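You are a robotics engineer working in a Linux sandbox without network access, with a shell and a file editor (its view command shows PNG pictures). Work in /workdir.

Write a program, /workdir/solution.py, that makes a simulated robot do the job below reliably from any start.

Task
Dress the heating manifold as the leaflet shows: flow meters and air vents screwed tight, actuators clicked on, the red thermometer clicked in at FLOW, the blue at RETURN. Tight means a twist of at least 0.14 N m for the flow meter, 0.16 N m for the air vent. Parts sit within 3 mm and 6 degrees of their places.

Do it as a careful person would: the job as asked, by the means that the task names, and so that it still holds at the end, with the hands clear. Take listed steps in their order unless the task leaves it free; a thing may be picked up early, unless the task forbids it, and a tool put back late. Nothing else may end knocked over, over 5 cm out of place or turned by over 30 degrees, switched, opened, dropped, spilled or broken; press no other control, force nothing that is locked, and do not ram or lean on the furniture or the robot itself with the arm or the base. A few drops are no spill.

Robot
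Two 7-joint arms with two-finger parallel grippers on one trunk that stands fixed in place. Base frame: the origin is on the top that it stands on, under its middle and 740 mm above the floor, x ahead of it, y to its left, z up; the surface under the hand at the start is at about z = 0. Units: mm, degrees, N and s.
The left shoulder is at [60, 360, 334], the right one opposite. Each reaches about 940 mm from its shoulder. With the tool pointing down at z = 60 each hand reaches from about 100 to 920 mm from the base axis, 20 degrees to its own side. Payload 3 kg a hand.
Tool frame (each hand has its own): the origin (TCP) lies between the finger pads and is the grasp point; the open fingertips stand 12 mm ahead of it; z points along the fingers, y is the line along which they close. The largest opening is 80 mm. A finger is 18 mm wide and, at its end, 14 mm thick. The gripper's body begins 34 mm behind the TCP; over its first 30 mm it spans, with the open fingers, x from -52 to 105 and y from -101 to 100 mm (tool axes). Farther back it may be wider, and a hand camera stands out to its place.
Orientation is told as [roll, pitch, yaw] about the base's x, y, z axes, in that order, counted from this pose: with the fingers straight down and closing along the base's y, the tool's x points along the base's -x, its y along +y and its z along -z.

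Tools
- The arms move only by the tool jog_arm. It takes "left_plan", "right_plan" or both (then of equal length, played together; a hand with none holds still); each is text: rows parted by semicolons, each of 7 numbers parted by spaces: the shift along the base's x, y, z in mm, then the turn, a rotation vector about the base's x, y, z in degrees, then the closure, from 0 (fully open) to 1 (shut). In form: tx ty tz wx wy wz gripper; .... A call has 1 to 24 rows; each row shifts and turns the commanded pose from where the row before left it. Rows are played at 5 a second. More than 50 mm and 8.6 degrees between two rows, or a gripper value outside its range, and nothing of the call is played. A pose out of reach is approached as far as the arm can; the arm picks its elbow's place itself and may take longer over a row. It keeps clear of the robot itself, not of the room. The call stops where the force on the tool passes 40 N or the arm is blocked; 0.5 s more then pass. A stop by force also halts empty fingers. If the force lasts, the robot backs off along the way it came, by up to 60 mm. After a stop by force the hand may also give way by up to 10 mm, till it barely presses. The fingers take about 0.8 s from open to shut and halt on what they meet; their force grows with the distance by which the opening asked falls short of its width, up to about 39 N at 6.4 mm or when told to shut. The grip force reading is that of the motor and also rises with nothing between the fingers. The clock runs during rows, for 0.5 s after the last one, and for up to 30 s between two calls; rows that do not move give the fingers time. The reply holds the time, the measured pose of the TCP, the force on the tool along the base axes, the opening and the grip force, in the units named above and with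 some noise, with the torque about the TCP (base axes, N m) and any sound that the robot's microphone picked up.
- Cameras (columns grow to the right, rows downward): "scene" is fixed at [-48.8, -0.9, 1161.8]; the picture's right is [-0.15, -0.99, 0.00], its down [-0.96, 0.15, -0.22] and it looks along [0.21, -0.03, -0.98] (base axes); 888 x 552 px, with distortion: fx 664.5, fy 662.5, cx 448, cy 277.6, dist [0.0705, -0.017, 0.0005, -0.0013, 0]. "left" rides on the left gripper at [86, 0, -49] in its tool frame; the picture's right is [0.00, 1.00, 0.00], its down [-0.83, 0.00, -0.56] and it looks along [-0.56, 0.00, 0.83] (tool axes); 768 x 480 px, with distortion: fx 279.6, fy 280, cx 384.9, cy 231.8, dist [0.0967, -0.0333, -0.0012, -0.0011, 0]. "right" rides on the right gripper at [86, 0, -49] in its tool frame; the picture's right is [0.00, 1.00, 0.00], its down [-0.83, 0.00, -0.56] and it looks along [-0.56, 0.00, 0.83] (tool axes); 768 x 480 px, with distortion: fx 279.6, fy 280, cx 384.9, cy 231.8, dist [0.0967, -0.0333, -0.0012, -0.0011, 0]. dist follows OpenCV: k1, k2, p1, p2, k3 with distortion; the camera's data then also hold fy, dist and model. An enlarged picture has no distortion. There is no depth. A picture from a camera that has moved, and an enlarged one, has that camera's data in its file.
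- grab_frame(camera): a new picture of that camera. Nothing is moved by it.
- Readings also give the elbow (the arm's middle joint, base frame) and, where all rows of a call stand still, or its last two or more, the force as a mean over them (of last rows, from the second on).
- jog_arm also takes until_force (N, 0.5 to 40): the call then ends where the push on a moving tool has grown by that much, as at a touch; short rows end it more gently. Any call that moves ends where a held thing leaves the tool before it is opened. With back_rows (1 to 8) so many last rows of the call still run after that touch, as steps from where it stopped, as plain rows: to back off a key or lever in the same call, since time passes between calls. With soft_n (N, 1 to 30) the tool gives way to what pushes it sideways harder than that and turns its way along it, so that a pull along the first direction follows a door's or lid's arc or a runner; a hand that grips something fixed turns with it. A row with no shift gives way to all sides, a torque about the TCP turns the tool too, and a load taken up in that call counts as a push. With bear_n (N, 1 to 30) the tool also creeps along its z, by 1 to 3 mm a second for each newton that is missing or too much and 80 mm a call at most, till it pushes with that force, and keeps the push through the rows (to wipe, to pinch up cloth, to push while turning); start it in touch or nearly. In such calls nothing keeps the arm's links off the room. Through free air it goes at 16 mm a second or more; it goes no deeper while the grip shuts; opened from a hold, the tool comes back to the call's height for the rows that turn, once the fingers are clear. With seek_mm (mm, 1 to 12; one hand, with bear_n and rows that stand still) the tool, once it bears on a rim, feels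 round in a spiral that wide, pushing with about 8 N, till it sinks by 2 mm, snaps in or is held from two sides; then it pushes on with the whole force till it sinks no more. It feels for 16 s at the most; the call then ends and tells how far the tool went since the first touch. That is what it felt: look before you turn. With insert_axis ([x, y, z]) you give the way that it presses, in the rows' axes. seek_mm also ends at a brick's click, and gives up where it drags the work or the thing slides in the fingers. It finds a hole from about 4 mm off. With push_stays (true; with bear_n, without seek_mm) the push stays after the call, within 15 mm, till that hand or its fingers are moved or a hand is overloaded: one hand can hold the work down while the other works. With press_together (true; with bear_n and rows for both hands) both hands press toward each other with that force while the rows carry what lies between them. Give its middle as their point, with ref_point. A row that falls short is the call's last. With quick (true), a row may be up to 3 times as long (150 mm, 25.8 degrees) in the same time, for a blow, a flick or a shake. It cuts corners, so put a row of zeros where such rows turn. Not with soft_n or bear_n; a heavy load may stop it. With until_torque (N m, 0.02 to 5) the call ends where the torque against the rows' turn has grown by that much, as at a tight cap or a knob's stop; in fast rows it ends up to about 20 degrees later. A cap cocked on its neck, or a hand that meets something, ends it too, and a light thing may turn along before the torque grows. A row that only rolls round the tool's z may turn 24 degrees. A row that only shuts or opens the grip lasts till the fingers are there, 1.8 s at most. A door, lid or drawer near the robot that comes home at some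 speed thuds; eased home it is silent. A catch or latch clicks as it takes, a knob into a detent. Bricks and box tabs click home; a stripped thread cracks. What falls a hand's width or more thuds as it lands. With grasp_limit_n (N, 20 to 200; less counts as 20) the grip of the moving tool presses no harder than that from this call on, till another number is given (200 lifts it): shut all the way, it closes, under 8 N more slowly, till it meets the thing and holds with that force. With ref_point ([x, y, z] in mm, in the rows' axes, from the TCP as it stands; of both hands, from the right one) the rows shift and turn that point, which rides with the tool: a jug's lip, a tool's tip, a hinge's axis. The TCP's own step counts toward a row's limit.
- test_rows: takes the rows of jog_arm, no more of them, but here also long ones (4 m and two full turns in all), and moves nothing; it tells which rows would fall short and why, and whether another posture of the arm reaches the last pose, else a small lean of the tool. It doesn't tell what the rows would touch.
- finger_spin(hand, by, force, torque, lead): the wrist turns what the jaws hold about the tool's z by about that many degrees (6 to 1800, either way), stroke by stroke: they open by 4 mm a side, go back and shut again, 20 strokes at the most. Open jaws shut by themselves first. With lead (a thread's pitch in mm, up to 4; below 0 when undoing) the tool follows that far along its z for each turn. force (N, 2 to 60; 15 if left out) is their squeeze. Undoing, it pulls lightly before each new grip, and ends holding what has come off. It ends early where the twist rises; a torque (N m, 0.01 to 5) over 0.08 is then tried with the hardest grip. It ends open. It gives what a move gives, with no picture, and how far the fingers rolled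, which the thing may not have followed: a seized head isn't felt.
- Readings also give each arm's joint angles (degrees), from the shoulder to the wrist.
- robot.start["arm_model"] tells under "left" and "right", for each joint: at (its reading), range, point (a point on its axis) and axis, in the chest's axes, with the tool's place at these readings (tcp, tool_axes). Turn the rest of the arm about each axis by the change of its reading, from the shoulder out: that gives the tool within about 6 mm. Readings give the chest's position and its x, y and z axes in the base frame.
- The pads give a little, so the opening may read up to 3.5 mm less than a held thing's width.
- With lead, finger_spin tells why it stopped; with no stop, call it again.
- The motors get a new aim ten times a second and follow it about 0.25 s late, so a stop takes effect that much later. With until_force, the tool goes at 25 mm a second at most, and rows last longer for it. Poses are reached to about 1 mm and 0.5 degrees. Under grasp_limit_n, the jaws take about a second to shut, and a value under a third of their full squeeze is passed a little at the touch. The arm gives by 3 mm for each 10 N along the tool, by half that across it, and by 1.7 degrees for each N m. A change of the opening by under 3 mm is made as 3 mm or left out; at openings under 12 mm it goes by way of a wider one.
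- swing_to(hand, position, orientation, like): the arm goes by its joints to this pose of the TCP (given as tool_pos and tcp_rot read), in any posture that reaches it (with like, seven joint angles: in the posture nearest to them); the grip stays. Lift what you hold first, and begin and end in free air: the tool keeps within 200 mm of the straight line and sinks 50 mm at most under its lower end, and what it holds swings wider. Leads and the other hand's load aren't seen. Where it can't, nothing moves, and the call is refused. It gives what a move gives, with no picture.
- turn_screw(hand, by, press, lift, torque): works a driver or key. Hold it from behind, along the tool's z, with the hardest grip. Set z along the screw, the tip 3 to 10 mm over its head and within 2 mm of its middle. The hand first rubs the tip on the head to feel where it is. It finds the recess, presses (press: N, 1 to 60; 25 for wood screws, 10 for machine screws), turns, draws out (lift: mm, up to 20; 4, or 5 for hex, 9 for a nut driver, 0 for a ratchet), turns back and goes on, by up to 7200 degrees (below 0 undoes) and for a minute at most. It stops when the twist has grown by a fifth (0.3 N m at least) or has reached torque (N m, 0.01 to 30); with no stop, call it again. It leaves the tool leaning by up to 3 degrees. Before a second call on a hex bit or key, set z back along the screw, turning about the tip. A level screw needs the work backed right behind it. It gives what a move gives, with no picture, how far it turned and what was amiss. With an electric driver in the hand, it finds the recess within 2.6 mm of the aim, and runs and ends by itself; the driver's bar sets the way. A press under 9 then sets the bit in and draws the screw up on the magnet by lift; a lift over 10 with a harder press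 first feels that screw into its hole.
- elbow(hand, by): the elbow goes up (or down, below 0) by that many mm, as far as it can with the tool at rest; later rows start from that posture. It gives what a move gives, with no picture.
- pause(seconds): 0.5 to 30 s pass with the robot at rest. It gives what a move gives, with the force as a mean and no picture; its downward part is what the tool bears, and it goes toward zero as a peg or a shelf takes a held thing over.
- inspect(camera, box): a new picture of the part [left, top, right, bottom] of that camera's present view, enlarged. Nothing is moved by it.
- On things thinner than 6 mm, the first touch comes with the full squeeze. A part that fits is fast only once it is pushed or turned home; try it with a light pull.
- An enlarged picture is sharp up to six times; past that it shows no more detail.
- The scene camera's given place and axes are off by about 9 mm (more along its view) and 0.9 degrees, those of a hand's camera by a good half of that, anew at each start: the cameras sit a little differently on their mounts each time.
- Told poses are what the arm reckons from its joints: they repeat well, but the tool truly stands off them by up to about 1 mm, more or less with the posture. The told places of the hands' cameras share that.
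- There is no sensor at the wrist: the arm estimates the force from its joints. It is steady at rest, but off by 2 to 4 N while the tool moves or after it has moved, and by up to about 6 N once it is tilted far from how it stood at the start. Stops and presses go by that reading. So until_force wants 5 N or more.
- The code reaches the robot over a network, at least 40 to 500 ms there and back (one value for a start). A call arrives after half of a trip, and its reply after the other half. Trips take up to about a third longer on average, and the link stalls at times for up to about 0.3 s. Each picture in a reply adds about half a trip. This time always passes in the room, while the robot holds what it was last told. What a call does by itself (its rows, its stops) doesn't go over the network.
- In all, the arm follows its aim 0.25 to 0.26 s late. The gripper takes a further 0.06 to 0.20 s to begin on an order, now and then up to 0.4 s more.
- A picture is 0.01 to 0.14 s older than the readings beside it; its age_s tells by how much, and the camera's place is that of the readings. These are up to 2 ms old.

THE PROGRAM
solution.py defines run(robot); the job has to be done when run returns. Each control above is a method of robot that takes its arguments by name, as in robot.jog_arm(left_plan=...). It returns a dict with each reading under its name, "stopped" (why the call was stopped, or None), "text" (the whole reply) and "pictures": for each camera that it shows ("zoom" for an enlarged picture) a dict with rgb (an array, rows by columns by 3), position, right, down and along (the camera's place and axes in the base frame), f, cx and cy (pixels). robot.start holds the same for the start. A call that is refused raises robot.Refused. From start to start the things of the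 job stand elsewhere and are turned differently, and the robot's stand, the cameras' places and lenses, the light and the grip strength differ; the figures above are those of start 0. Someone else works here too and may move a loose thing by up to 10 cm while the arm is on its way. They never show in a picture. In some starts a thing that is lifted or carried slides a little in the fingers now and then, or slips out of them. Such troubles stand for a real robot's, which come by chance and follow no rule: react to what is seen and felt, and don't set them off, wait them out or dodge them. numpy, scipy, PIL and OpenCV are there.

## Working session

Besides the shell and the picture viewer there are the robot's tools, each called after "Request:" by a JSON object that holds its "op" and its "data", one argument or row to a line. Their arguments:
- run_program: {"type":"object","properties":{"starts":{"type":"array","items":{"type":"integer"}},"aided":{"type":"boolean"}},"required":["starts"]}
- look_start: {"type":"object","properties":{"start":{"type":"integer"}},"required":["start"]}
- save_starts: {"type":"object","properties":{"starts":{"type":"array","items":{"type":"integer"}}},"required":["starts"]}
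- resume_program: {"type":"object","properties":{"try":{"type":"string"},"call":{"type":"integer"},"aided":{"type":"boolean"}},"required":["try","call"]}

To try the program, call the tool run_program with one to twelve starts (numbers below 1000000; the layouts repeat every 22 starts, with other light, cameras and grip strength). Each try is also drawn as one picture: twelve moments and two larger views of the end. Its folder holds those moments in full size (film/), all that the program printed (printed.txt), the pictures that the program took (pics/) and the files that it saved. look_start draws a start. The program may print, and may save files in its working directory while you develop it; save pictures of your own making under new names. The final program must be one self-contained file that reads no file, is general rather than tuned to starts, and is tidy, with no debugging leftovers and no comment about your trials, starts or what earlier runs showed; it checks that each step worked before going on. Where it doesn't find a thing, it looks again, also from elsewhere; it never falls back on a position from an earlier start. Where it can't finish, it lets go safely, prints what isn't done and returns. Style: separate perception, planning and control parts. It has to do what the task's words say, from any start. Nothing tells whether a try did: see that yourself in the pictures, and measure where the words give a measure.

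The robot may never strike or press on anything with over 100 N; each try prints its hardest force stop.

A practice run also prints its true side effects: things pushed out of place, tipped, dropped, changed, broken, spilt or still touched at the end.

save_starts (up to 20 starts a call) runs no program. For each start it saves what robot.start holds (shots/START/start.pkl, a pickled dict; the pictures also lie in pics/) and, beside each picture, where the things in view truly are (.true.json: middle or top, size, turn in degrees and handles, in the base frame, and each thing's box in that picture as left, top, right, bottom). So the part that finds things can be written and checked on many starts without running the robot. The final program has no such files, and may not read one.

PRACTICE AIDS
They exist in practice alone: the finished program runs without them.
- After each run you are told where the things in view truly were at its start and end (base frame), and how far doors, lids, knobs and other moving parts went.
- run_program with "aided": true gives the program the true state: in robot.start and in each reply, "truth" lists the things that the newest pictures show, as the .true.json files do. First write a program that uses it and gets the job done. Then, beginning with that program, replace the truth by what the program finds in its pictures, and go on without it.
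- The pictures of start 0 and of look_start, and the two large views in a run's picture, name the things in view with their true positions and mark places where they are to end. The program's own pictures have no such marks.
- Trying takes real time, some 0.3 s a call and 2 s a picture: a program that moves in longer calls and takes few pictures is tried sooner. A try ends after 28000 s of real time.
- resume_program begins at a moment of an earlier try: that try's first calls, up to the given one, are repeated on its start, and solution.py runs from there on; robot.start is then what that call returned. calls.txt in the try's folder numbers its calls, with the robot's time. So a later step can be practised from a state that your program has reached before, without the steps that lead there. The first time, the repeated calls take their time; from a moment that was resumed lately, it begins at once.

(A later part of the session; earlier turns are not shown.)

```bash
cd /workdir; wc -l src/*.py dev/*.py; cat src/00_head.py src/10_shapes.py
```

```text
   176 src/00_head.py
   207 src/10_shapes.py
   247 src/20_view.py
   161 src/30_find.py
    77 src/40_chain.py
   207 src/45_world.py
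   282 src/50_plan.py
   131 src/60_arm.py
    86 src/70_crew.py
    90 src/75_handling.py
    32 dev/base.py
     5 dev/collect.py
    18 dev/eval_find.py
    43 dev/eval_plan.py
    50 dev/fit0.py
    23 dev/fit_manifold.py
     7 dev/jm.py
     0 dev/lathe_tmp.py
    55 dev/log.py
    45 dev/meas.py
    15 dev/mont.py
    78 dev/off.py
    33 dev/overlay_fix.py
    36 dev/shape_fit.py
    11 dev/t_j.py
    23 dev/t_mech.py
     7 dev/t_pos.py
     6 dev/t_survey.py
    33 dev/t_x.py
    28 dev/why.py
    38 dev/x_base.py
  2250 total
"""Dresses a floor heating manifold with two arms, in the order of its leaflet.

Sections: geometry, what the things look like, perception, planning, control, the job.
Lengths are in mm and angles in degrees, in the robot's base frame unless a name says otherwise.
"""
import copy
import itertools
from dataclasses import dataclass, field
from functools import cache, cached_property

import cv2
import numpy as np
from scipy.optimize import least_squares
from scipy.spatial.transform import Rotation

# ======================================================================================
# Geometry
# ======================================================================================

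EX, EY, UP = np.eye(3)
HANDS = ("left", "right")
TOOL_DOWN = np.diag([-1.0, 1.0, -1.0])


def unit(v):
    v = np.asarray(v, float)
    return v / np.maximum(np.linalg.norm(v, axis=-1, keepdims=True), 1e-12)


def turn(vector):
    """Rotation matrix of a rotation vector."""
    return cv2.Rodrigues(np.radians(np.asarray(vector, float)))[0]


def turns(axis, angles):
    """Rotation matrices about one axis, one for each angle."""
    cross, angles = np.cross(np.eye(3), axis), np.radians(angles)[:, None, None]
    return np.eye(3) + np.sin(angles) * cross + (1 - np.cos(angles)) * (cross @ cross)


def angle_about(axis, a, b):
    """The angle by which a has to turn about an axis to face the way of b."""
    return np.degrees(np.arctan2(np.cross(a, b) @ axis, np.sum(a * b, -1) - (a @ axis) * (b @ axis)))


def turn_vector(matrix):
    return np.degrees(Rotation.from_matrix(matrix).as_rotvec())


def angle_between(a, b):
    return float(np.degrees(np.arccos(np.clip(unit(a) @ unit(b), -1, 1))))


def turn_onto(a, b):
    """The shortest rotation that takes direction a to direction b."""
    return turn(unit(np.cross(a, b)) * angle_between(a, b))


def direction(heading, tilt=90.0):
    """Unit vector that leans by tilt from the vertical toward heading."""
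    h, t = np.radians([heading, tilt])
    return np.array([np.sin(t) * np.cos(h), np.sin(t) * np.sin(h), np.cos(t)])


def heading_of(v):
    return float(np.degrees(np.arctan2(v[1], v[0])))


def ramp(x, low, high):
    """0 at low, 1 at high and linear between them."""
    return np.clip((x - low) / (high - low), 0, 1)


def grid(*axes):
    """All combinations of the given values, one to a row."""
    return np.stack(np.meshgrid(*axes, indexing="ij"), -1).reshape(-1, len(axes)).astype(float)


def span(half, step):
    return np.linspace(-half, half, 2 * int(np.ceil(half / step)) + 1)


class Pose:
    """A rigid placement. The z axis of a part runs from its foot to its top."""

    def __init__(self, p, R=np.eye(3)):
        self.p, self.R = np.array(p, float), np.array(R, float)

    @classmethod
    def along(cls, p, axis):
        side = unit(np.cross(EY if abs(axis[1]) < 0.9 else EX, axis))
        return cls(p, np.column_stack([side, np.cross(axis, side), axis]))

    @property
    def axis(self):
        return self.R[:, 2]

    def at(self, height):
        return self.p + height * self.axis

    def __call__(self, points):
        return np.asarray(points, float) @ self.R.T + self.p

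    def local(self, points):
        return (np.asarray(points, float) - self.p) @ self.R

    def __mul__(self, other):
        return Pose(self(other.p), self.R @ other.R)

    def inverse(self):
        return Pose(-self.p @ self.R, self.R.T)

    def shifted(self, by):
        return Pose(self.p + by, self.R)

    def turned(self, R, about):
        return Pose(about + R @ (self.p - about), R @ self.R)

    def offset_to(self, other):
        """The shift and the rotation vector that lead to another pose."""
        return np.r_[other.p - self.p, turn_vector(other.R @ self.R.T)]

    def is_near(self, other, distance, angle):
        return np.linalg.norm(other.p - self.p) < distance and np.linalg.norm(self.offset_to(other)[3:]) < angle


class Solid:
    """A box, or a cylinder round its z axis, given by its middle and its half sizes."""

    def __init__(self, pose, half, cylinder=False):
        self.pose, self.half, self.cylinder = pose, np.array(half, float), cylinder

    @classmethod
    def box(cls, x, y, z):
        low, high = np.transpose([x, y, z])
        return cls(Pose((low + high) / 2), (high - low) / 2)

    @classmethod
    def rod(cls, a, b, radius):
        a, b = np.array(a, float), np.array(b, float)
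        return cls(Pose.along((a + b) / 2, unit(b - a)), [radius, radius, np.linalg.norm(b - a) / 2], True)

    def moved(self, pose):
        return Solid(pose * self.pose, self.half, self.cylinder)

    def distance(self, points):
        """How far each point lies outside; negative inside."""
        x, y, z = np.abs(self.pose.local(points)).T
        if self.cylinder:
            over = np.array([np.hypot(x, y) - self.half[0], z - self.half[2]])
        else:
            over = np.array([x, y, z]) - self.half[:, None]
        return np.sqrt(np.sum(np.maximum(over, 0) ** 2, 0)) + np.minimum(over.max(0), 0)

    def surface(self, spacing):
        points = grid(*(span(half, spacing) for half in self.half))
        scale = np.abs(points) / self.half
        if self.cylinder:
            points[:, :2] = unit(points[:, :2]) * self.half[0] * scale[:, :2].max(1, keepdims=True)
        return self.pose(points[scale.max(1) > 0.999])

    def first_hit(self, origin, rays):
        """How far along each ray the solid begins; infinite where the ray misses it."""
        start, rays = self.pose.local(origin), rays @ self.pose.R + 1e-9
        ends = (np.array([-self.half, self.half])[:, None] - start) / rays
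        enter, leave = ends.min(0), ends.max(0)
        if self.cylinder:
            flat = np.sum(rays[:, :2] ** 2, 1)
            middle = -(rays[:, :2] @ start[:2]) / flat
            chord = middle ** 2 + (self.half[0] ** 2 - start[:2] @ start[:2]) / flat
            chord = np.sign(chord) * np.sqrt(np.abs(chord))
            enter[:, :2], leave[:, :2] = (middle - chord)[:, None], (middle + chord)[:, None]
        enter, leave = enter.max(1), leave.min(1)
        return np.where((enter < leave) & (leave > 0), enter, np.inf)


# ======================================================================================
# What the things look like
# ======================================================================================

BRASS, RED, BLUE, PALE, PLAIN = range(5)


class Lathe:
    """A solid of revolution. Its outline lists (radius, height, colour of the face that follows),
    from the underside outward, up the wall and inward across the top."""

    CELL = 0.2

    def __init__(self, outline):
        self.rh = np.array([corner[:2] for corner in outline], float)
        self.colours = np.array([corner[2] for corner in outline])
        self.radius, self.height = self.rh.max(0)
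        self.core = np.zeros((int(self.height / self.CELL) + 8, int(self.radius / self.CELL) + 8), np.uint8)
        cv2.fillPoly(self.core, [np.int32(np.round(self.rh / self.CELL + [0, 3]))], 1)
        self.core = cv2.erode(self.core, np.ones((3, 3), np.uint8))
        self.step = np.roll(self.rh, -1, 0) - self.rh
        self.length = np.linalg.norm(self.step, axis=1)
        self.normal = unit(self.step[:, ::-1] * [1, -1])

    def _in_sight(self, points, eye):
        """Which points the solid itself does not hide; all in its own frame."""
        reach = np.arange(0.8, np.hypot(self.height, 2 * self.radius), 1.3)
        probe = points[:, None] + unit(eye - points)[:, None] * reach[:, None]
        col = np.clip(np.hypot(probe[..., 0], probe[..., 1]) / self.CELL + 0.5, 0, self.core.shape[1] - 1)
        row = np.clip(probe[..., 2] / self.CELL + 3.5, 0, self.core.shape[0] - 1)
        return ~self.core[row.astype(int), col.astype(int)].any(1)

    @staticmethod
    def _points(r, h, phi):
        return np.stack(np.broadcast_arrays(r * np.cos(phi), r * np.sin(phi), h), -1).reshape(-1, 3)

    def edges(self, pose, eye, spacing):
        """Points and tangents of the rims and the silhouette that are seen from eye."""
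        eye = pose.local(eye)
        toward, away = np.arctan2(eye[1], eye[0]), max(np.hypot(*eye[:2]), 1e-6)
        points, tangents = [], []
        for (r, h), (dr, dh), (nr, nh), length in zip(self.rh, self.step, self.normal, self.length):
            if r > 0:
                count = max(8, int(2 * np.pi * r / spacing))
                phi = toward + 2 * np.pi * np.arange(count) / count
                points.append(self._points(r, h, phi))
                tangents.append(self._points(1.0, 0.0, phi + np.pi / 2))
            grazing = (nr * r - nh * (eye[2] - h)) / (nr * away) if nr > 0.1 else 2
            if abs(grazing) < 1 and r + dr > 0:
                count = max(1, int(length / spacing))
                t = (np.arange(count) + 0.5) / count
                for phi in toward + np.arccos(grazing) * np.array([1, -1]):
                    points.append(self._points(r + t * dr, h + t * dh, phi))
                    tangents.append(self._points(np.full(count, dr / length), dh / length, phi))
        points, tangents = np.vstack(points), np.vstack(tangents)
        seen = self._in_sight(points, eye)
        return pose(points[seen]), tangents[seen] @ pose.R.T

    def skin(self, pose, eye, spacing):
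        """Points on the coloured faces that are seen from eye, their colours and their apparent areas."""
        eye = pose.local(eye)
        points, colours, areas = [], [], []
        for (r, h), (dr, dh), (nr, nh), length, colour in zip(self.rh, self.step, self.normal, self.length,
                                                              self.colours):
            if colour == PLAIN or r + dr / 2 <= 0:
                continue
            rows, count = max(1, int(length / spacing)), max(8, int(2 * np.pi * (r + dr / 2) / spacing))
            t, phi = grid((np.arange(rows) + 0.5) / rows, 2 * np.pi * np.arange(count) / count).T
            face = self._points(r + t * dr, h + t * dh, phi)
            facing = np.sum(self._points(nr, nh, phi) * unit(eye - face), 1)
            front = facing > 0.25
            points.append(face[front])
            colours.append(np.full(front.sum(), colour))
            areas.append((facing * length / rows * 2 * np.pi * (r + t * dr) / count)[front])
        points = np.vstack(points)
        seen = self._in_sight(points, eye)
        return pose(points[seen]), np.concatenate(colours)[seen], np.concatenate(areas)[seen]


class Kind(Lathe):
    """One sort of part. Besides standing on its foot it may lie with its axis at the given tilt.
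    It is searched for by its mark: a colour and the height at which there is most of it."""

    def __init__(self, name, count, outline, hull, mark, lying=None):
        super().__init__(outline)
        self.name, self.count, self.mark, self.lying = name, count, mark, lying
        self.solids = [Solid.rod(low * UP, high * UP, radius) for radius, low, high in hull]

    def resting(self, place, axis=UP):
        """The pose on the table with the middle of the part over a place."""
        foot = np.array([*place[:2], 0.0]) - axis * self.height / 2
        foot[2] = np.max(self.rh @ [np.hypot(*axis[:2]), -axis[2]])
        return Pose.along(foot, axis)

    def middle(self, pose):
        return pose.at(self.height / 2)


def thermometer(name, colour):
    return Kind(name, 1, [(0, 0, PLAIN), (4, 0, PLAIN), (4, 18, PLAIN), (20, 18, colour), (20, 30.5, colour),
                          (18.5, 32, colour), (16.5, 32, PALE), (0, 32, PLAIN)],
                hull=[(4, 0, 18), (20, 18, 32)], mark=(colour, 28), lying=48.4)


METER = Kind("flow meter", 4, [(0, 12, PLAIN), (8.5, 12, PLAIN), (8.5, 0, BRASS), (12, 0, BRASS), (12, 20, BRASS),
                               (10, 22, BRASS), (8, 22, PALE), (8, 34.7, PLAIN), (8, 38, PALE), (8, 54, PALE),
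                               (6, 56, PALE), (0, 56, PLAIN)],
             hull=[(12, 0, 22), (8, 22, 56)], mark=(BRASS, 11), lying=96.7)
VENT = Kind("air vent", 2, [(0, 12, PLAIN), (9, 12, PLAIN), (9, 0, BRASS), (13.5, 0, BRASS), (13.5, 14, BRASS),
                            (16, 16.3, BRASS), (16, 42, BRASS), (13, 46, BRASS), (5, 46, PLAIN), (5, 54, PLAIN),
                            (0, 54, PLAIN)],
            hull=[(16, 0, 46), (5, 46, 54)], mark=(BRASS, 24), lying=90.0)
COLLAR = Kind("locking collar", 4, [(12.6, 0, PLAIN), (17, 0, RED), (17, 16, RED), (13.8, 16, RED), (12.6, 14.8, RED)],
              hull=[(17, 0, 16)], mark=(RED, 12))
RING = Kind("adapter ring", 4, [(12.4, 0, PLAIN), (16.5, 0, PALE), (16.5, 11, PALE), (13.4, 11, PALE),
                                (12.4, 10, PALE)],
            hull=[(16.5, 0, 11)], mark=(PALE, 8))
ACTUATOR = Kind("actuator", 4, [(0, 19, PLAIN), (17, 19, PLAIN), (17, 1.5, PLAIN), (18.5, 0, PALE), (20.5, 0, PALE),
                                (20.5, 46, PALE), (18, 50, PALE), (10.3, 50, BLUE), (10.3, 53, BLUE), (0, 53, PLAIN)],
                hull=[(20.5, 0, 50), (10, 50, 53)], mark=(PALE, 25), lying=90.0)
RED_DIAL, BLUE_DIAL = thermometer("red thermometer", RED), thermometer("blue thermometer", BLUE)
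KINDS = (METER, VENT, COLLAR, RED_DIAL, BLUE_DIAL, RING, ACTUATOR)


def stud(radius, height, chamfer):
    return Lathe([(0, 0, PLAIN), (radius, 0, BRASS), (radius, height - chamfer, BRASS),
                  (radius - chamfer, height, BRASS), (0, height, PLAIN)])


class Manifold:
    """The manifold and what stands with it, in a frame on the table under the first RETURN valve."""

    BAR, RACKED, FLOW, RETURN = 66.5, 6.0, 90.0, 0.0
    CIRCUITS, VENT_END, WELL_END = (0.0, -50.0, -100.0, -150.0), -215.0, 69.0
    METER_STUD, VENT_STUD, VALVE = stud(7.75, 10.4, 1), stud(8.5, 10.4, 1), stud(12, 12.5, 1.5)
    WELL = Lathe([(4.4, 0, PLAIN), (9, 0, BRASS), (9, 19.6, BRASS), (5.85, 19.6, PLAIN), (4.4, 18.2, PLAIN)])
    MIDDLE = np.array([45.0, -70.0, BAR])

    def __init__(self, pose):
        self.pose = pose

    def on_bar(self, bar, y, height=0.0):
        return self.pose * Pose([bar, y, self.BAR + height])

    @property
    def fittings(self):
        """The turned brass fittings on the bars, each with its pose."""
        rows = [(self.METER_STUD, self.FLOW, y) for y in self.CIRCUITS]
        rows += [(self.VALVE, self.RETURN, y) for y in self.CIRCUITS]
        for bar in (self.FLOW, self.RETURN):
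            rows += [(self.VENT_STUD, bar, self.VENT_END), (self.WELL, bar, self.WELL_END)]
        return [(shape, self.on_bar(bar, y)) for shape, bar, y in rows]

    @cached_property
    def solids(self):
        """Board, bars, ball valves, the thermometers' rack and the two walls of the corner."""
        own = [Solid.box((-41, 131), (-255, 110), (-50, 10)), Solid.box((164, 194), (-42, 62), (-50, 24)),
               Solid.box((435, 900), (-900, 1500), (-50, 2000)), Solid.box((-900, 900), (-1200, -660), (-50, 2000))]
        for bar in (self.FLOW, self.RETURN):
            own += [Solid.box((bar - 16, bar + 16), (-233, 101), (10, self.BAR)),
                    Solid.box((bar - 19, bar + 19), (40, 101), (10, self.BAR - 2))]
        return [solid.moved(self.pose) for solid in own]

    def on_table(self, points):
        """Which points lie over the table between the robot's stand and the walls."""
        x, y, _ = np.moveaxis(self.pose.local(points), -1, 0)
        return (points[..., 0] > -20) & (x < 425) & (y > -655) & (y < 640)


class Leaflet:
    """The sloping sheet, in a frame at the middle of its foot with z up the slope."""

    width, height = 430.0, 308.0
    USUAL = Pose([234, -44, 0], turn(30 * EY))

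    @classmethod
    def solid(cls, pose, wider=0.0):
        half = cls.width / 2 + wider
        return Solid.box((0, 150), (-half, half), (-90, cls.height + 4)).moved(pose)

    @classmethod
    def edges(cls, pose, eye, spacing):
        foot, side = span(cls.width / 2, 4 * spacing), np.arange(0, cls.height / 2, 4 * spacing)
        points = np.vstack([grid([0], foot, [0]), grid([0], [-cls.width / 2, cls.width / 2], side)])
        return pose(points), np.repeat([EY, UP], [len(foot), 2 * len(side)], 0) @ pose.R.T


# The gripper in its tool frame, and the robot's own stand in the base frame.
HAND_CAMERA = Pose([86, 0, -49], np.column_stack([EY, unit([-0.827, 0, -0.562]), unit([-0.562, 0, 0.827])]))
HAND = [Solid.box((-21, 21), (-101, 101), (-108, -34)), Solid.box((-52, -21), (-23, 23), (-82, -45)),
        Solid.box((-13, 13), (-13, 13), (-25, 2)).moved(HAND_CAMERA),
        Solid.box((21, 87), (-13, 13), (-108, -64)), Solid.rod([0, 0, -108], [0, 0, -210], 50)]
STAND = [Solid.rod([0, 0, -50], [0, 0, 60], 48), Solid.box((-60, 65), (-24, 24), (60, 130)),
         Solid.rod([0, 0, 130], [0, 0, 1300], 30),
         *(solid.moved(Pose([60, y, 0])) for y in (360, -360)
           for solid in (Solid.box((-155, 28), (-95, 95), (-50, 20)), Solid.box((-155, 0), (-75, 75), (0, 130)),
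                         Solid.rod(-50 * UP, 70 * UP, 74), Solid.rod(70 * UP, 400 * UP, 64)))]


def fingers(opening):
    half = opening / 2
    return [Solid.box((-x, x), sorted((side * half, side * (half + thick))), z)
            for side in (1, -1)
            for x, thick, z in ((9, 15, (-6, 12)), (10, 18, (-14, -6)), (10, 22, (-23, -14)), (11, 27, (-34, -23)))]
```

```bash
cd /workdir; cat src/60_arm.py src/70_crew.py src/75_handling.py
```

```text
# ======================================================================================
# Control
# ======================================================================================

STILL = np.zeros(6)


class Trouble(Exception):
    """A step did not go as planned."""


class OutOfReach(Trouble):
    """An arm cannot get to where it was sent."""


@dataclass
class Load:
    """What a gripper holds: the part, its pose in the tool's frame and its width between the fingers."""

    part: Part
    held: Pose
    width: float


class Link:
    """Passes calls to the robot and keeps its newest readings."""

    def __init__(self, robot):
        self.robot = robot
        self.readings = dict(robot.start)

    def __call__(self, name, **arguments):
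        try:
            reply = getattr(self.robot, name)(**arguments)
        except self.robot.Refused as refusal:
            raise Trouble(f"{name} was refused: {refusal}") from None
        if "time" in reply:
            self.readings = reply
        return reply


class Arm:
    """One arm with its gripper and its camera."""

    def __init__(self, link, side):
        self.link, self.side, self.camera = link, side, Camera()
        start = link.robot.start
        chest = Pose(start["chest position"], np.transpose(start["chest axes"]))
        self.chain = Chain(start["arm_model"][side], chest)
        self.closure = float(np.clip(1 - self.width / 80, 0, 1))
        self.load, self.manifold = None, None

    def _read(self, name):
        return np.array(self.link.readings[f"{self.side}_{name}"], float)

    @property
    def pose(self):
        R = Rotation.from_euler("xyz", self._read("tcp_rot"), degrees=True).as_matrix()
        return Pose(self._read("tool_pos"), R @ TOOL_DOWN)

    @property
    def joints(self):
        return self._read("joint angles")

    @property
    def width(self):
        return float(self._read("grip_width"))

    @property
    def force(self):
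        return self._read("wrist_force")

    def _plan(self, rows):
        text = ";".join(" ".join(f"{value:.3f}" for value in (*row, self.closure)) for row in rows)
        return {f"{self.side}_plan": text}

    def jog(self, rows, **options):
        return self.link("jog_arm", **self._plan(rows), **options)

    def line(self, target, step=30.0, **options):
        """Moves straight to a pose; returns the last reply."""
        while True:
            offset = self.pose.offset_to(target)
            count = max(1, int(np.ceil(max(np.linalg.norm(offset[:3]) / step, np.linalg.norm(offset[3:]) / 8))))
            before = self.pose
            reply = self.jog([offset / count] * min(count, 23) + [np.zeros(6)], **options)
            if count <= 23 or reply["stopped"] or np.linalg.norm(self.pose.p - before.p) < step:
                return reply

    def settle(self, target):
        """Moves straight through free air to a pose, as exactly as the arm can."""
        for _ in range(3):
            if self.pose.is_near(target, 0.25, 0.2) or self.line(target)["stopped"]:
                break
        if not self.pose.is_near(target, 1.5, 1.5):
            raise OutOfReach(f"the {self.side} arm does not get to its place")

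    def swing(self, q):
        target = self.chain.forward(q)[0]
        rpy = Rotation.from_matrix(target.R @ TOOL_DOWN.T).as_euler("xyz", degrees=True)
        reply = self.link("swing_to", hand=self.side, position=target.p.round(2).tolist(),
                          orientation=rpy.round(3).tolist(), like=np.round(q, 1).tolist())
        self.check_load()
        if not self.pose.is_near(target, 10, 5):
            raise Trouble(f"the {self.side} arm stopped on its way: {reply['stopped']}")

    def check_load(self):
        if self.load and self.width < self.load.width - 6:
            self.load = None
            raise Trouble("the part slipped out of the fingers")

    def set_opening(self, width):
        self.closure = float(np.clip(1 - width / 80, 0, 1))
        return self.jog([STILL] * 2)

    def _view(self, picture, screens):
        return View(picture, self.camera, [solid.moved(self.pose) for solid in fingers(self.width)] + screens)

    def picture(self, screens):
        return self._view(self.link("grab_frame", camera=self.side)["pictures"][self.side], screens)

    def close_up(self, point, radius, screens):
        """An enlarged picture of a ball round a point."""
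        lens = self._view(self.link.robot.start["pictures"][self.side], [])
        local = (self.pose * HAND_CAMERA * self.camera.error).local(point)
        half = np.minimum(lens.focal[0] * radius / max(local[2], 20) * np.array([1.6, 1]), lens.size / 2)
        middle = np.clip(lens.image(local), half, lens.size - half)
        box = np.round(np.r_[middle - half, middle + half]).astype(int).tolist()
        return self._view(self.link("inspect", camera=self.side, box=box)["pictures"]["zoom"], screens)


class Crew:
    """The two arms in their world: moving through free air and looking about."""

    SURVEY = {"left": ((235, 330, 18), (-30, 330, 3), (-50, 120, 3), (170, 110, 3)),
              "right": ((235, -480, 18), (-20, -480, 3), (-50, -230, 3), (200, -240, 12))}

    def __init__(self, robot):
        self.link = Link(robot)
        self.arms = {side: Arm(self.link, side) for side in HANDS}
        self.world = World({side: arm.chain for side, arm in self.arms.items()})
        self.note_postures()

    def note_postures(self):
        self.world.joints = {side: arm.joints for side, arm in self.arms.items()}

    def body(self, arm):
        hand = hand_points(round(arm.width))
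        return np.vstack([hand, load_points(arm.load.part.kind, arm.load.held)]) if arm.load else hand

    def travel(self, arm, goal):
        self.note_postures()
        stops = Router(self.world, arm.side, self.body(arm)).route(arm.joints, goal)
        if stops is None:
            raise OutOfReach(f"the {arm.side} arm finds no free way")
        for q in stops:
            arm.swing(q)
        self.note_postures()

    def park(self, arm):
        goal = self.world.parked(arm.side)
        if np.abs(arm.joints - goal).max() > 8:
            self.travel(arm, goal)

    def screens(self, arm, but=None):
        """What may hide things from a hand camera; the parts count only where one of them is looked at."""
        parts = [] if but is None else [solid for part in self.world.parts if part not in but for solid in part.solids]
        return self.world.furniture() + self.world.arm_solids(other(arm.side)) + parts

    def face(self, arm, target, distance, heading, lean):
        """Brings a hand camera to look at a point; tells whether it got there."""
        options = vantages(self.world, arm.side, target, distance, heading, lean, self.body(arm))
        for q in itertools.islice(options, 3):
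            try:
                self.travel(arm, q)
            except Trouble:
                continue
            arm.jog([STILL])
            return True
        return False

    def _look_about(self, arm):
        """Wide pictures of this arm's half of the table, and enlarged ones of the manifold."""
        world, wide, close = self.world, [], []
        self.park(self.arms[other(arm.side)])
        for x, y, lean in self.SURVEY[arm.side]:
            if self.face(arm, world.manifold.pose([x, y, 0]), 330, 0, lean):
                wide.append(arm.picture(self.screens(arm)))
        middle, way = world.manifold.pose(Manifold.MIDDLE), 1 if arm.side == "right" else -1
        for heading, radius in ((0, 125), (90, 160), (170, 125)):
            if self.face(arm, middle, 250, way * heading, 24):
                wide.append(arm.picture(self.screens(arm)))
                close.append(arm.close_up(middle, radius, self.screens(arm)))
        learn_table(arm.camera, wide)
        return wide, close

    def survey(self):
        """Finds the manifold, the leaflet and the parts, and calibrates both hand cameras on the manifold."""
        world = self.world
        scene = View(self.link.robot.start["pictures"]["scene"], Camera())
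        learn_table(scene.camera, [scene])
        world.manifold = find_manifold([scene])
        views = {side: self._look_about(arm) for side, arm in self.arms.items()}
        wide = [view for side in HANDS for view in views[side][0]]
        rough = find_manifold(wide)
        for side, arm in self.arms.items():
            arm.manifold = calibrate(arm.camera, sum(views[side], []), rough)
        left, right = (arm.manifold.pose for arm in self.arms.values())
        world.manifold = Manifold(flat_pose(*(left.p + right.p)[:2] / 2, heading_of(left.R[:, 0] + right.R[:, 0])))
        world.leaflet = find_leaflet(wide, world.manifold)
        everything = [view.behind(world.furniture()) for side in HANDS for view in sum(views[side], [])]
        found = find_parts(everything, world.manifold, KINDS, [340, world.manifold.pose.p[1]], (360, 650), world.things())
        for kind in KINDS:
            world.parts += [Part(kind, pose) for _, sort, pose in found if sort is kind][:kind.count]
        world.surveyed = True


class Handling:
    """One move of one part, each step of it checked by sight or by feel."""

    def __init__(self, crew, move):
        self.crew, self.world, self.move = crew, crew.world, move
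        self.arm, self.part, self.kind = crew.arms[move.side], move.part, move.part.kind

    def _close_up(self, shape, pose, but=(), screens=()):
        radius = np.hypot(shape.radius, shape.height / 2) + 12
        return self.arm.close_up(pose.at(shape.height / 2), radius, [*self.crew.screens(self.arm, but), *screens])

    def _rise(self, height):
        self.arm.line(Pose([*self.arm.pose.p[:2], height], self.arm.pose.R))

    def _lower(self, target, force):
        """Goes down to a pose, unless something is in the way; returns how far short of it the tool stays."""
        self.arm.line(target, until_force=force)
        return self.arm.pose.p[2] - target.p[2]

    def take(self):
        arm, part, grip, stop = self.arm, self.part, self.move.grip, self.move.pick
        self.crew.park(self.crew.arms[other(arm.side)])
        arm.set_opening(stop.opening)
        self.crew.travel(arm, stop.joints)
        arm.settle(stop.hover)
        pose, score = locate_resting([self._close_up(self.kind, part.pose, [part])], self.kind, part.pose)
        if score < LIKELY:
            self.world.parts.remove(part)
            raise Trouble(f"the {self.kind.name} is not where it was seen")
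        swing = np.eye(3) if pose.axis[2] > 0.95 else turn_onto(part.pose.axis, pose.axis)
        tool = stop.tool.turned(swing, part.middle).shifted(self.kind.middle(pose) - part.middle)
        part.pose = pose
        arm.settle(tool.shifted(stop.rise * UP))
        if self._lower(tool, 14) > 2.5:
            raise Trouble(f"the fingers met something on their way to the {self.kind.name}")
        arm.line(tool, until_force=8)
        arm.set_opening(0)
        self.world.parts.remove(part)
        if not grip.width - 5 < arm.width < grip.straddle + 3:
            raise Trouble(f"the fingers did not close on the {self.kind.name}")
        arm.load = Load(part, grip.held, arm.width)
        self._rise(stop.hover.p[2])
        arm.check_load()

    def _see_load(self):
        """Measures how the part sits in the fingers."""
        arm, tool = self.arm, self.arm.pose
        expected = tool * arm.load.held
        pose, score = locate_held(self._close_up(self.kind, expected), self.kind, expected, tool)
        if score > LIKELY:
            arm.load.held = tool.inverse() * pose

    def _tool_for(self, goal):
        """The pose of the tool, turned as little as may be, that has the load at a goal."""
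        tool = self.arm.pose
        pose = tool * self.arm.load.held
        return tool.turned(turn_onto(pose.axis, goal.axis), pose.p).shifted(goal.p - pose.p)

    def _let_go(self, pose, seated):
        arm = self.arm
        arm.load, self.part.pose, self.part.seated = None, pose, seated
        self.world.parts.append(self.part)
        arm.set_opening(self.move.put.opening)
        self._rise(self.move.put.hover.p[2])

    def put_down(self):
        arm, goal, stop = self.arm, self.move.goal, self.move.put
        self.crew.travel(arm, stop.joints)
        arm.settle(stop.hover)
        self._see_load()
        tool = self._tool_for(goal)
        arm.settle(tool.shifted(8 * UP))
        self._lower(tool.shifted(-0.5 * UP), 10)
        self._let_go(goal, False)
        self.part.pose, score = locate_resting([self._close_up(self.kind, goal, [self.part])], self.kind, goal)
        if score < LIKELY:
            self.world.parts.remove(self.part)
            raise Trouble(f"the {self.kind.name} did not stay as it was put down")

    def _aim(self):
        """Brings the load over its seat and returns the seat's pose as this arm's camera sees it."""
        arm, seat, stop = self.arm, self.move.seat, self.move.put
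        self.crew.travel(arm, stop.joints)
        arm.settle(stop.hover)
        self._see_load()
        own = arm.manifold.pose * self.world.manifold.pose.inverse()
        load = [solid.moved(arm.pose * arm.load.held) for solid in self.kind.solids]
        under = [part for part in self.world.parts if part.pose.is_near(seat.base, 8, 180)]
        view = self._close_up(seat.guide, own * seat.base, under, load)
        return (own * seat.pose).shifted(locate_guide(view, seat.guide, own * seat.base))
```

```bash
cd /workdir; cat src/40_chain.py src/45_world.py
```

```text
# ======================================================================================
# Planning
# ======================================================================================


class Chain:
    """Kinematics of one arm. The first three axes meet in the shoulder, the fifth and sixth in the wrist."""

    MARGIN = 4.0
    EASE = np.array([20, 20, 20, 8, 20, 15, 20])

    def __init__(self, model, chest):
        self.zero = np.array(model["at"], float)
        self.low, self.high = np.array(model["range"], float).T + [[self.MARGIN], [-self.MARGIN]]
        self.points = chest(model["point"])
        self.axes = unit(np.array(model["axis"]) @ chest.R.T)
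        self.tool = chest * Pose(model["tcp"], Rotation.from_matrix(np.transpose(model["tool_axes"])).as_matrix())
        self.shoulder = self.points[0]
        self.neutral = np.array([10.0, -25.0, 0.0, 135.0, 0.0, 80.0, 0.0])

    def forward(self, q):
        """The tool's pose and each joint's point."""
        R, shift, points = np.eye(3), np.zeros(3), np.empty((7, 3))
        for i, change in enumerate(q - self.zero):
            points[i] = R @ self.points[i] + shift
            R = R @ turn(self.axes[i] * change)
            shift = points[i] - R @ self.points[i]
        return Pose(shift, R) * self.tool, points

    def _pair(self, i, a, b, branch):
        """Turns of joints i and i + 1 that together take a to b."""
        u, v = self.axes[i], self.axes[i + 1]
        rest = np.sum(a * a, -1) - (b @ u) ** 2 - (a @ v) ** 2
        between = np.outer(b @ u, u) + np.outer(a @ v, v) + np.outer(branch * np.sqrt(rest), np.cross(u, v))
        return angle_about(u, between, b), angle_about(v, a, between)

    def _postures(self, target, rolls):
        """All postures that reach a pose of the tool with the last joint at one of the given angles."""
        shoulder, elbow, wrist, flange = self.points[[0, 3, 4, 6]]
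        roll, hand_branch, arm_branch = grid(rolls, [1, -1], [1, -1]).T
        change = np.zeros((7, len(roll)))
        change[6] = roll - self.zero[6]
        motion = target * self.tool.inverse()
        R = motion.R @ turns(self.axes[6], -change[6])
        upper, lower, reach = shoulder - elbow, wrist - elbow, shoulder - motion(flange) - R @ (wrist - flange)
        with np.errstate(invalid="ignore"):
            cosine = (upper @ upper + lower @ lower - np.sum(reach * reach, 1)) / 2
            opening = np.degrees(np.arccos(cosine / np.linalg.norm(upper) / np.linalg.norm(lower)))
            change[3] = angle_about(self.axes[3], lower, upper) - opening
            unbend = turns(self.axes[3], -change[3])
            change[4:6] = self._pair(4, np.einsum("nij,ni->nj", R, reach), unbend @ upper - lower, hand_branch)
            R = R @ turns(self.axes[5], -change[5]) @ turns(self.axes[4], -change[4]) @ unbend
            change[0:2] = self._pair(0, np.tile(self.axes[2], (len(R), 1)), R @ self.axes[2], arm_branch)
            twist = turns(self.axes[1], -change[1]) @ turns(self.axes[0], -change[0]) @ R
            change[2] = angle_about(self.axes[2], self.axes[1], twist @ self.axes[1])
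            middle = (self.low + self.high) / 2
            q = (self.zero + change.T - middle + 180) % 360 - 180 + middle
            return q[np.all((q >= self.low) & (q <= self.high), 1)]

    def awkwardness(self, q):
        """Grows with the elbow's swing to the side, the wrist's twist and the nearness of a joint's limit."""
        tight = ramp(np.minimum(q - self.low, self.high - q), self.EASE, 0)
        swing = np.abs(q[..., 2]) * ramp(np.abs(q[..., 1]), -1, 10)
        return swing / 60 + np.abs(q[..., 4]) / 200 + np.sum(tight ** 2, -1)

    def solve(self, target, near=None):
        """The easiest posture for a pose of the tool, or the one nearest to a given posture; None if out of reach."""
        rolls = np.arange(self.low[6], self.high[6], 3) if near is None else near[6] + span(45, 3)
        for _ in range(2):
            found = self._postures(target, rolls)
            if not len(found):
                return None
            q = found[np.argmin(self.awkwardness(found) if near is None else np.sum((found - near) ** 2, 1))]
            rolls = q[6] + span(3, 0.125)
        return q


@dataclass(eq=False)
class Part:
    kind: Kind
    pose: Pose
    seated: bool = False

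    @property
    def solids(self):
        return [solid.moved(self.pose) for solid in self.kind.solids]

    @property
    def middle(self):
        return self.kind.middle(self.pose)


@cache
def hand_points(opening):
    return np.vstack([solid.surface(11) for solid in HAND] + [solid.surface(7) for solid in fingers(opening)])


def load_points(kind, pose):
    return pose(np.vstack([solid.surface(7) for solid in kind.solids]))


class Obstacles:
    """A set of solids, and how far points keep from them."""

    FAR = 60.0

    def __init__(self, solids):
        self.solids = solids
        self.p, self.R = (np.array([getattr(solid.pose, name) for solid in solids]) for name in "pR")
        self.half = np.array([solid.half for solid in solids])

    def _box_gaps(self, points):
        local = np.abs((points - self.p[:, None]) @ self.R)
        return np.linalg.norm(np.maximum(local - self.half[:, None], 0), axis=2)

    def gap(self, points, radii=0.0):
        """The least distance between the solids and balls round the points, FAR at the most."""
        cells = np.round(points / 50)
        _, first = np.unique(cells @ [1e6, 1e3, 1], return_index=True)
        bounds = self._box_gaps(cells[first] * 50).min(1) - 44 - np.max(radii)
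        least = self.FAR
        for i in np.argsort(bounds):
            if bounds[i] >= least or least < 0:
                break
            least = min(least, np.min(self.solids[i].distance(points) - radii))
        return least


class World:
    """Everything that is known to be on the table, and where the arms are."""

    def __init__(self, chains):
        self.chains, self.joints = chains, {}
        self.manifold, self.leaflet, self.parts = None, None, []
        self.surveyed = False
        self.barred = {side: [] for side in HANDS}

    def furniture(self):
        if self.manifold is None:
            return list(STAND)
        leaflet = [Leaflet.solid(self.leaflet)] if self.leaflet else []
        return STAND + self.manifold.solids + leaflet

    def unknown(self):
        """Room that has to stay free until it has been looked at."""
        if self.surveyed:
            return []
        low = Solid.box((-200, 900), (-900, 900), (-50, 90))
        if self.manifold is None:
            return [low, Solid.box((590, 900), (-900, 900), (0, 280)), Solid.box((-200, 900), (-900, -520), (0, 2000))]
        return [low, Leaflet.solid((self.manifold.pose * Leaflet.USUAL).shifted(-20 * EX), wider=150)]

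    def parked(self, side):
        """A folded posture high above the arm's own base, with the hand's flat side toward the wall."""
        return np.array([-5.0 if side == "left" else 5.0, -45.0, 0.0, 100.0, 0.0, 55.0, -90.0])

    def arm_solids(self, side, parked=False):
        joints = self.parked(side) if parked else self.joints[side]
        tool, points = self.chains[side].forward(joints)
        links = [Solid.rod(a - 50 * unit(b - a), b + 50 * unit(b - a), radius)
                 for a, b, radius in ((points[0], points[3], 90), (points[3], points[4], 80))]
        pivot = 130 * direction(joints[0] + 90)
        return links + [Solid.rod(points[0] - pivot, points[0] + pivot, 65), Solid.rod(tool.at(12), tool.at(-270), 115)]

    def things(self, but=()):
        """The solids of all that stands on the table."""
        fittings = self.manifold.fittings if self.manifold else []
        return (self.furniture() + [Solid.rod(pose.p, pose.at(shape.height), shape.radius) for shape, pose in fittings]
                + [solid for part in self.parts if part not in but for solid in part.solids])

    def obstacles(self, side, but=()):
        """What one arm has to keep clear of."""
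        return Obstacles(self.things(but) + self.unknown() + self.arm_solids(other(side)))

    def loose(self, kind):
        return [part for part in self.parts if part.kind is kind and not part.seated]


def other(side):
    return HANDS[1 - HANDS.index(side)]


def arm_gap(chain, q, obstacles):
    """How far the elbow, the forearm and the wrist keep from the table and the obstacles."""
    tool, points = chain.forward(q)
    elbow, wrist = points[3], points[4]
    balls = np.vstack([np.linspace(elbow, wrist, 7), tool.at(-210), tool([40, -40, -135]), tool([40, 40, -135])])
    radii = np.array([80, 80, 75, 70, 70, 70, 65, 60, 35, 35])
    return min(obstacles.gap(balls, radii), np.min(balls[:, 2] - radii))


class Router:
    """Finds ways for one arm through free air, as postures that are joined by straight lines in joint space."""

    GAP = 15.0

    def __init__(self, world, side, body, but=()):
        self.chain, self.body, self.obstacles = world.chains[side], body, world.obstacles(side, but)

    def gap(self, q):
        points = self.chain.forward(q)[0](self.body)
        return min(self.obstacles.gap(points), points[:, 2].min(), arm_gap(self.chain, q, self.obstacles))

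    def _leg(self, a, b):
        """Postures along a straight leg, closer together where it passes near something; None if it is blocked."""
        count = int(np.abs(b - a).max() / 4) + 2
        line = np.linspace(a, b, count)
        ends = [min(self.GAP, self.gap(q)) - 2 for q in (a, b)]
        stops, last, least = [], a, np.inf
        for i, q in enumerate(line[1:], 1):
            gap = self.gap(q)
            if gap < min(self.GAP, ends[0] + 2 * i, ends[1] + 2 * (count - 1 - i)):
                return None
            least = min(least, gap)
            if i == count - 1 or np.abs(q - last)[:6].max() > (60 if least >= Obstacles.FAR else 25):
                stops.append(q)
                last, least = q, np.inf
        return stops

    def _raised(self, q, height):
        """A posture like q with the tool at a height, and drawn in toward the arm's easy reach."""
        tool, shoulder = self.chain.forward(q)[0], self.chain.shoulder
        out = (tool.p - shoulder) * [1, 1, 0]
        reach = np.linalg.norm(out)
        pull = unit(out) * (np.clip(reach, 400, 480) - reach) * ramp(height, 200, 320)
        return self.chain.solve(tool.shifted(pull + max(0.0, height - tool.p[2]) * UP), q)

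    def _simple_ways(self, start, goal):
        ways = [[]]
        for height in (200, 280, 380):
            first, last = self._raised(start, height), self._raised(goal, height)
            ways += [[first], [last], [first, last]]
        ways += [[*way[:1], self.chain.neutral, *way[1:]] for way in ways[::3]]
        return [way for way in ways if all(q is not None for q in way)]

    def _explored_ways(self, start, goal):
        """Grows a tree of free legs from either end until the two meet."""
        random, trees = np.random.default_rng(0), ([[start]], [[goal]])
        for i in range(600):
            own, far = trees[i % 2], trees[1 - i % 2]
            aim = random.choice([start, goal, self.chain.neutral]) + random.normal(0, [35, 25, 20, 25, 50, 35, 50])
            path = min(own, key=lambda path: np.linalg.norm(path[-1] - aim))
            q = np.clip(path[-1] + 40 * unit(aim - path[-1]), self.chain.low, self.chain.high)
            if self.gap(q) > self.GAP and self._leg(path[-1], q):
                own.append([*path, q])
                meeting = min(far, key=lambda path: np.linalg.norm(path[-1] - q))
                if self._leg(q, meeting[-1]):
                    way = [*path[1:], q, *meeting[:0:-1]]
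                    yield way[::-1] if i % 2 else way

    def route(self, start, goal):
        for way in itertools.chain(self._simple_ways(start, goal), self._explored_ways(start, goal)):
            stops = []
            for a, b in itertools.pairwise([start, *way, goal]):
                leg = self._leg(a, b)
                if leg is None:
                    break
                stops += leg
            else:
                return stops
        return None


def camera_over(target, distance, heading, lean):
    """The tool's pose with which its camera looks at a point, leaning from straight down toward a heading."""
    R = turn(heading * UP) @ turn((angle_between(HAND_CAMERA.axis, UP) - lean) * EY) @ TOOL_DOWN
    return Pose(target - R @ HAND_CAMERA.at(distance), R)


def vantages(world, side, target, distance, heading, lean, body):
    """Postures from which a hand camera sees a point, the nearest to the wanted view first."""
    router, found = Router(world, side, body), []
    for swing, tip, back in grid([0, 30, -30, 60, -60, 90, -90], [0, 12, 25], [1, 1.25]):
        tool = camera_over(target, distance * back, heading + swing, lean + tip)
        found.append((abs(swing) / 60 + tip / 20 + (back - 1) * 3, tool))
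    for _, tool in sorted(found, key=lambda entry: entry[0]):
        q = router.chain.solve(tool)
        if q is None or router.chain.awkwardness(q) > 1 or router.gap(q) < 35:
            continue
        if min(solid.first_hit(tool(HAND_CAMERA.p), (target - tool(HAND_CAMERA.p))[None])[0]
               for solid in world.furniture()) > 0.9:
            yield q
```

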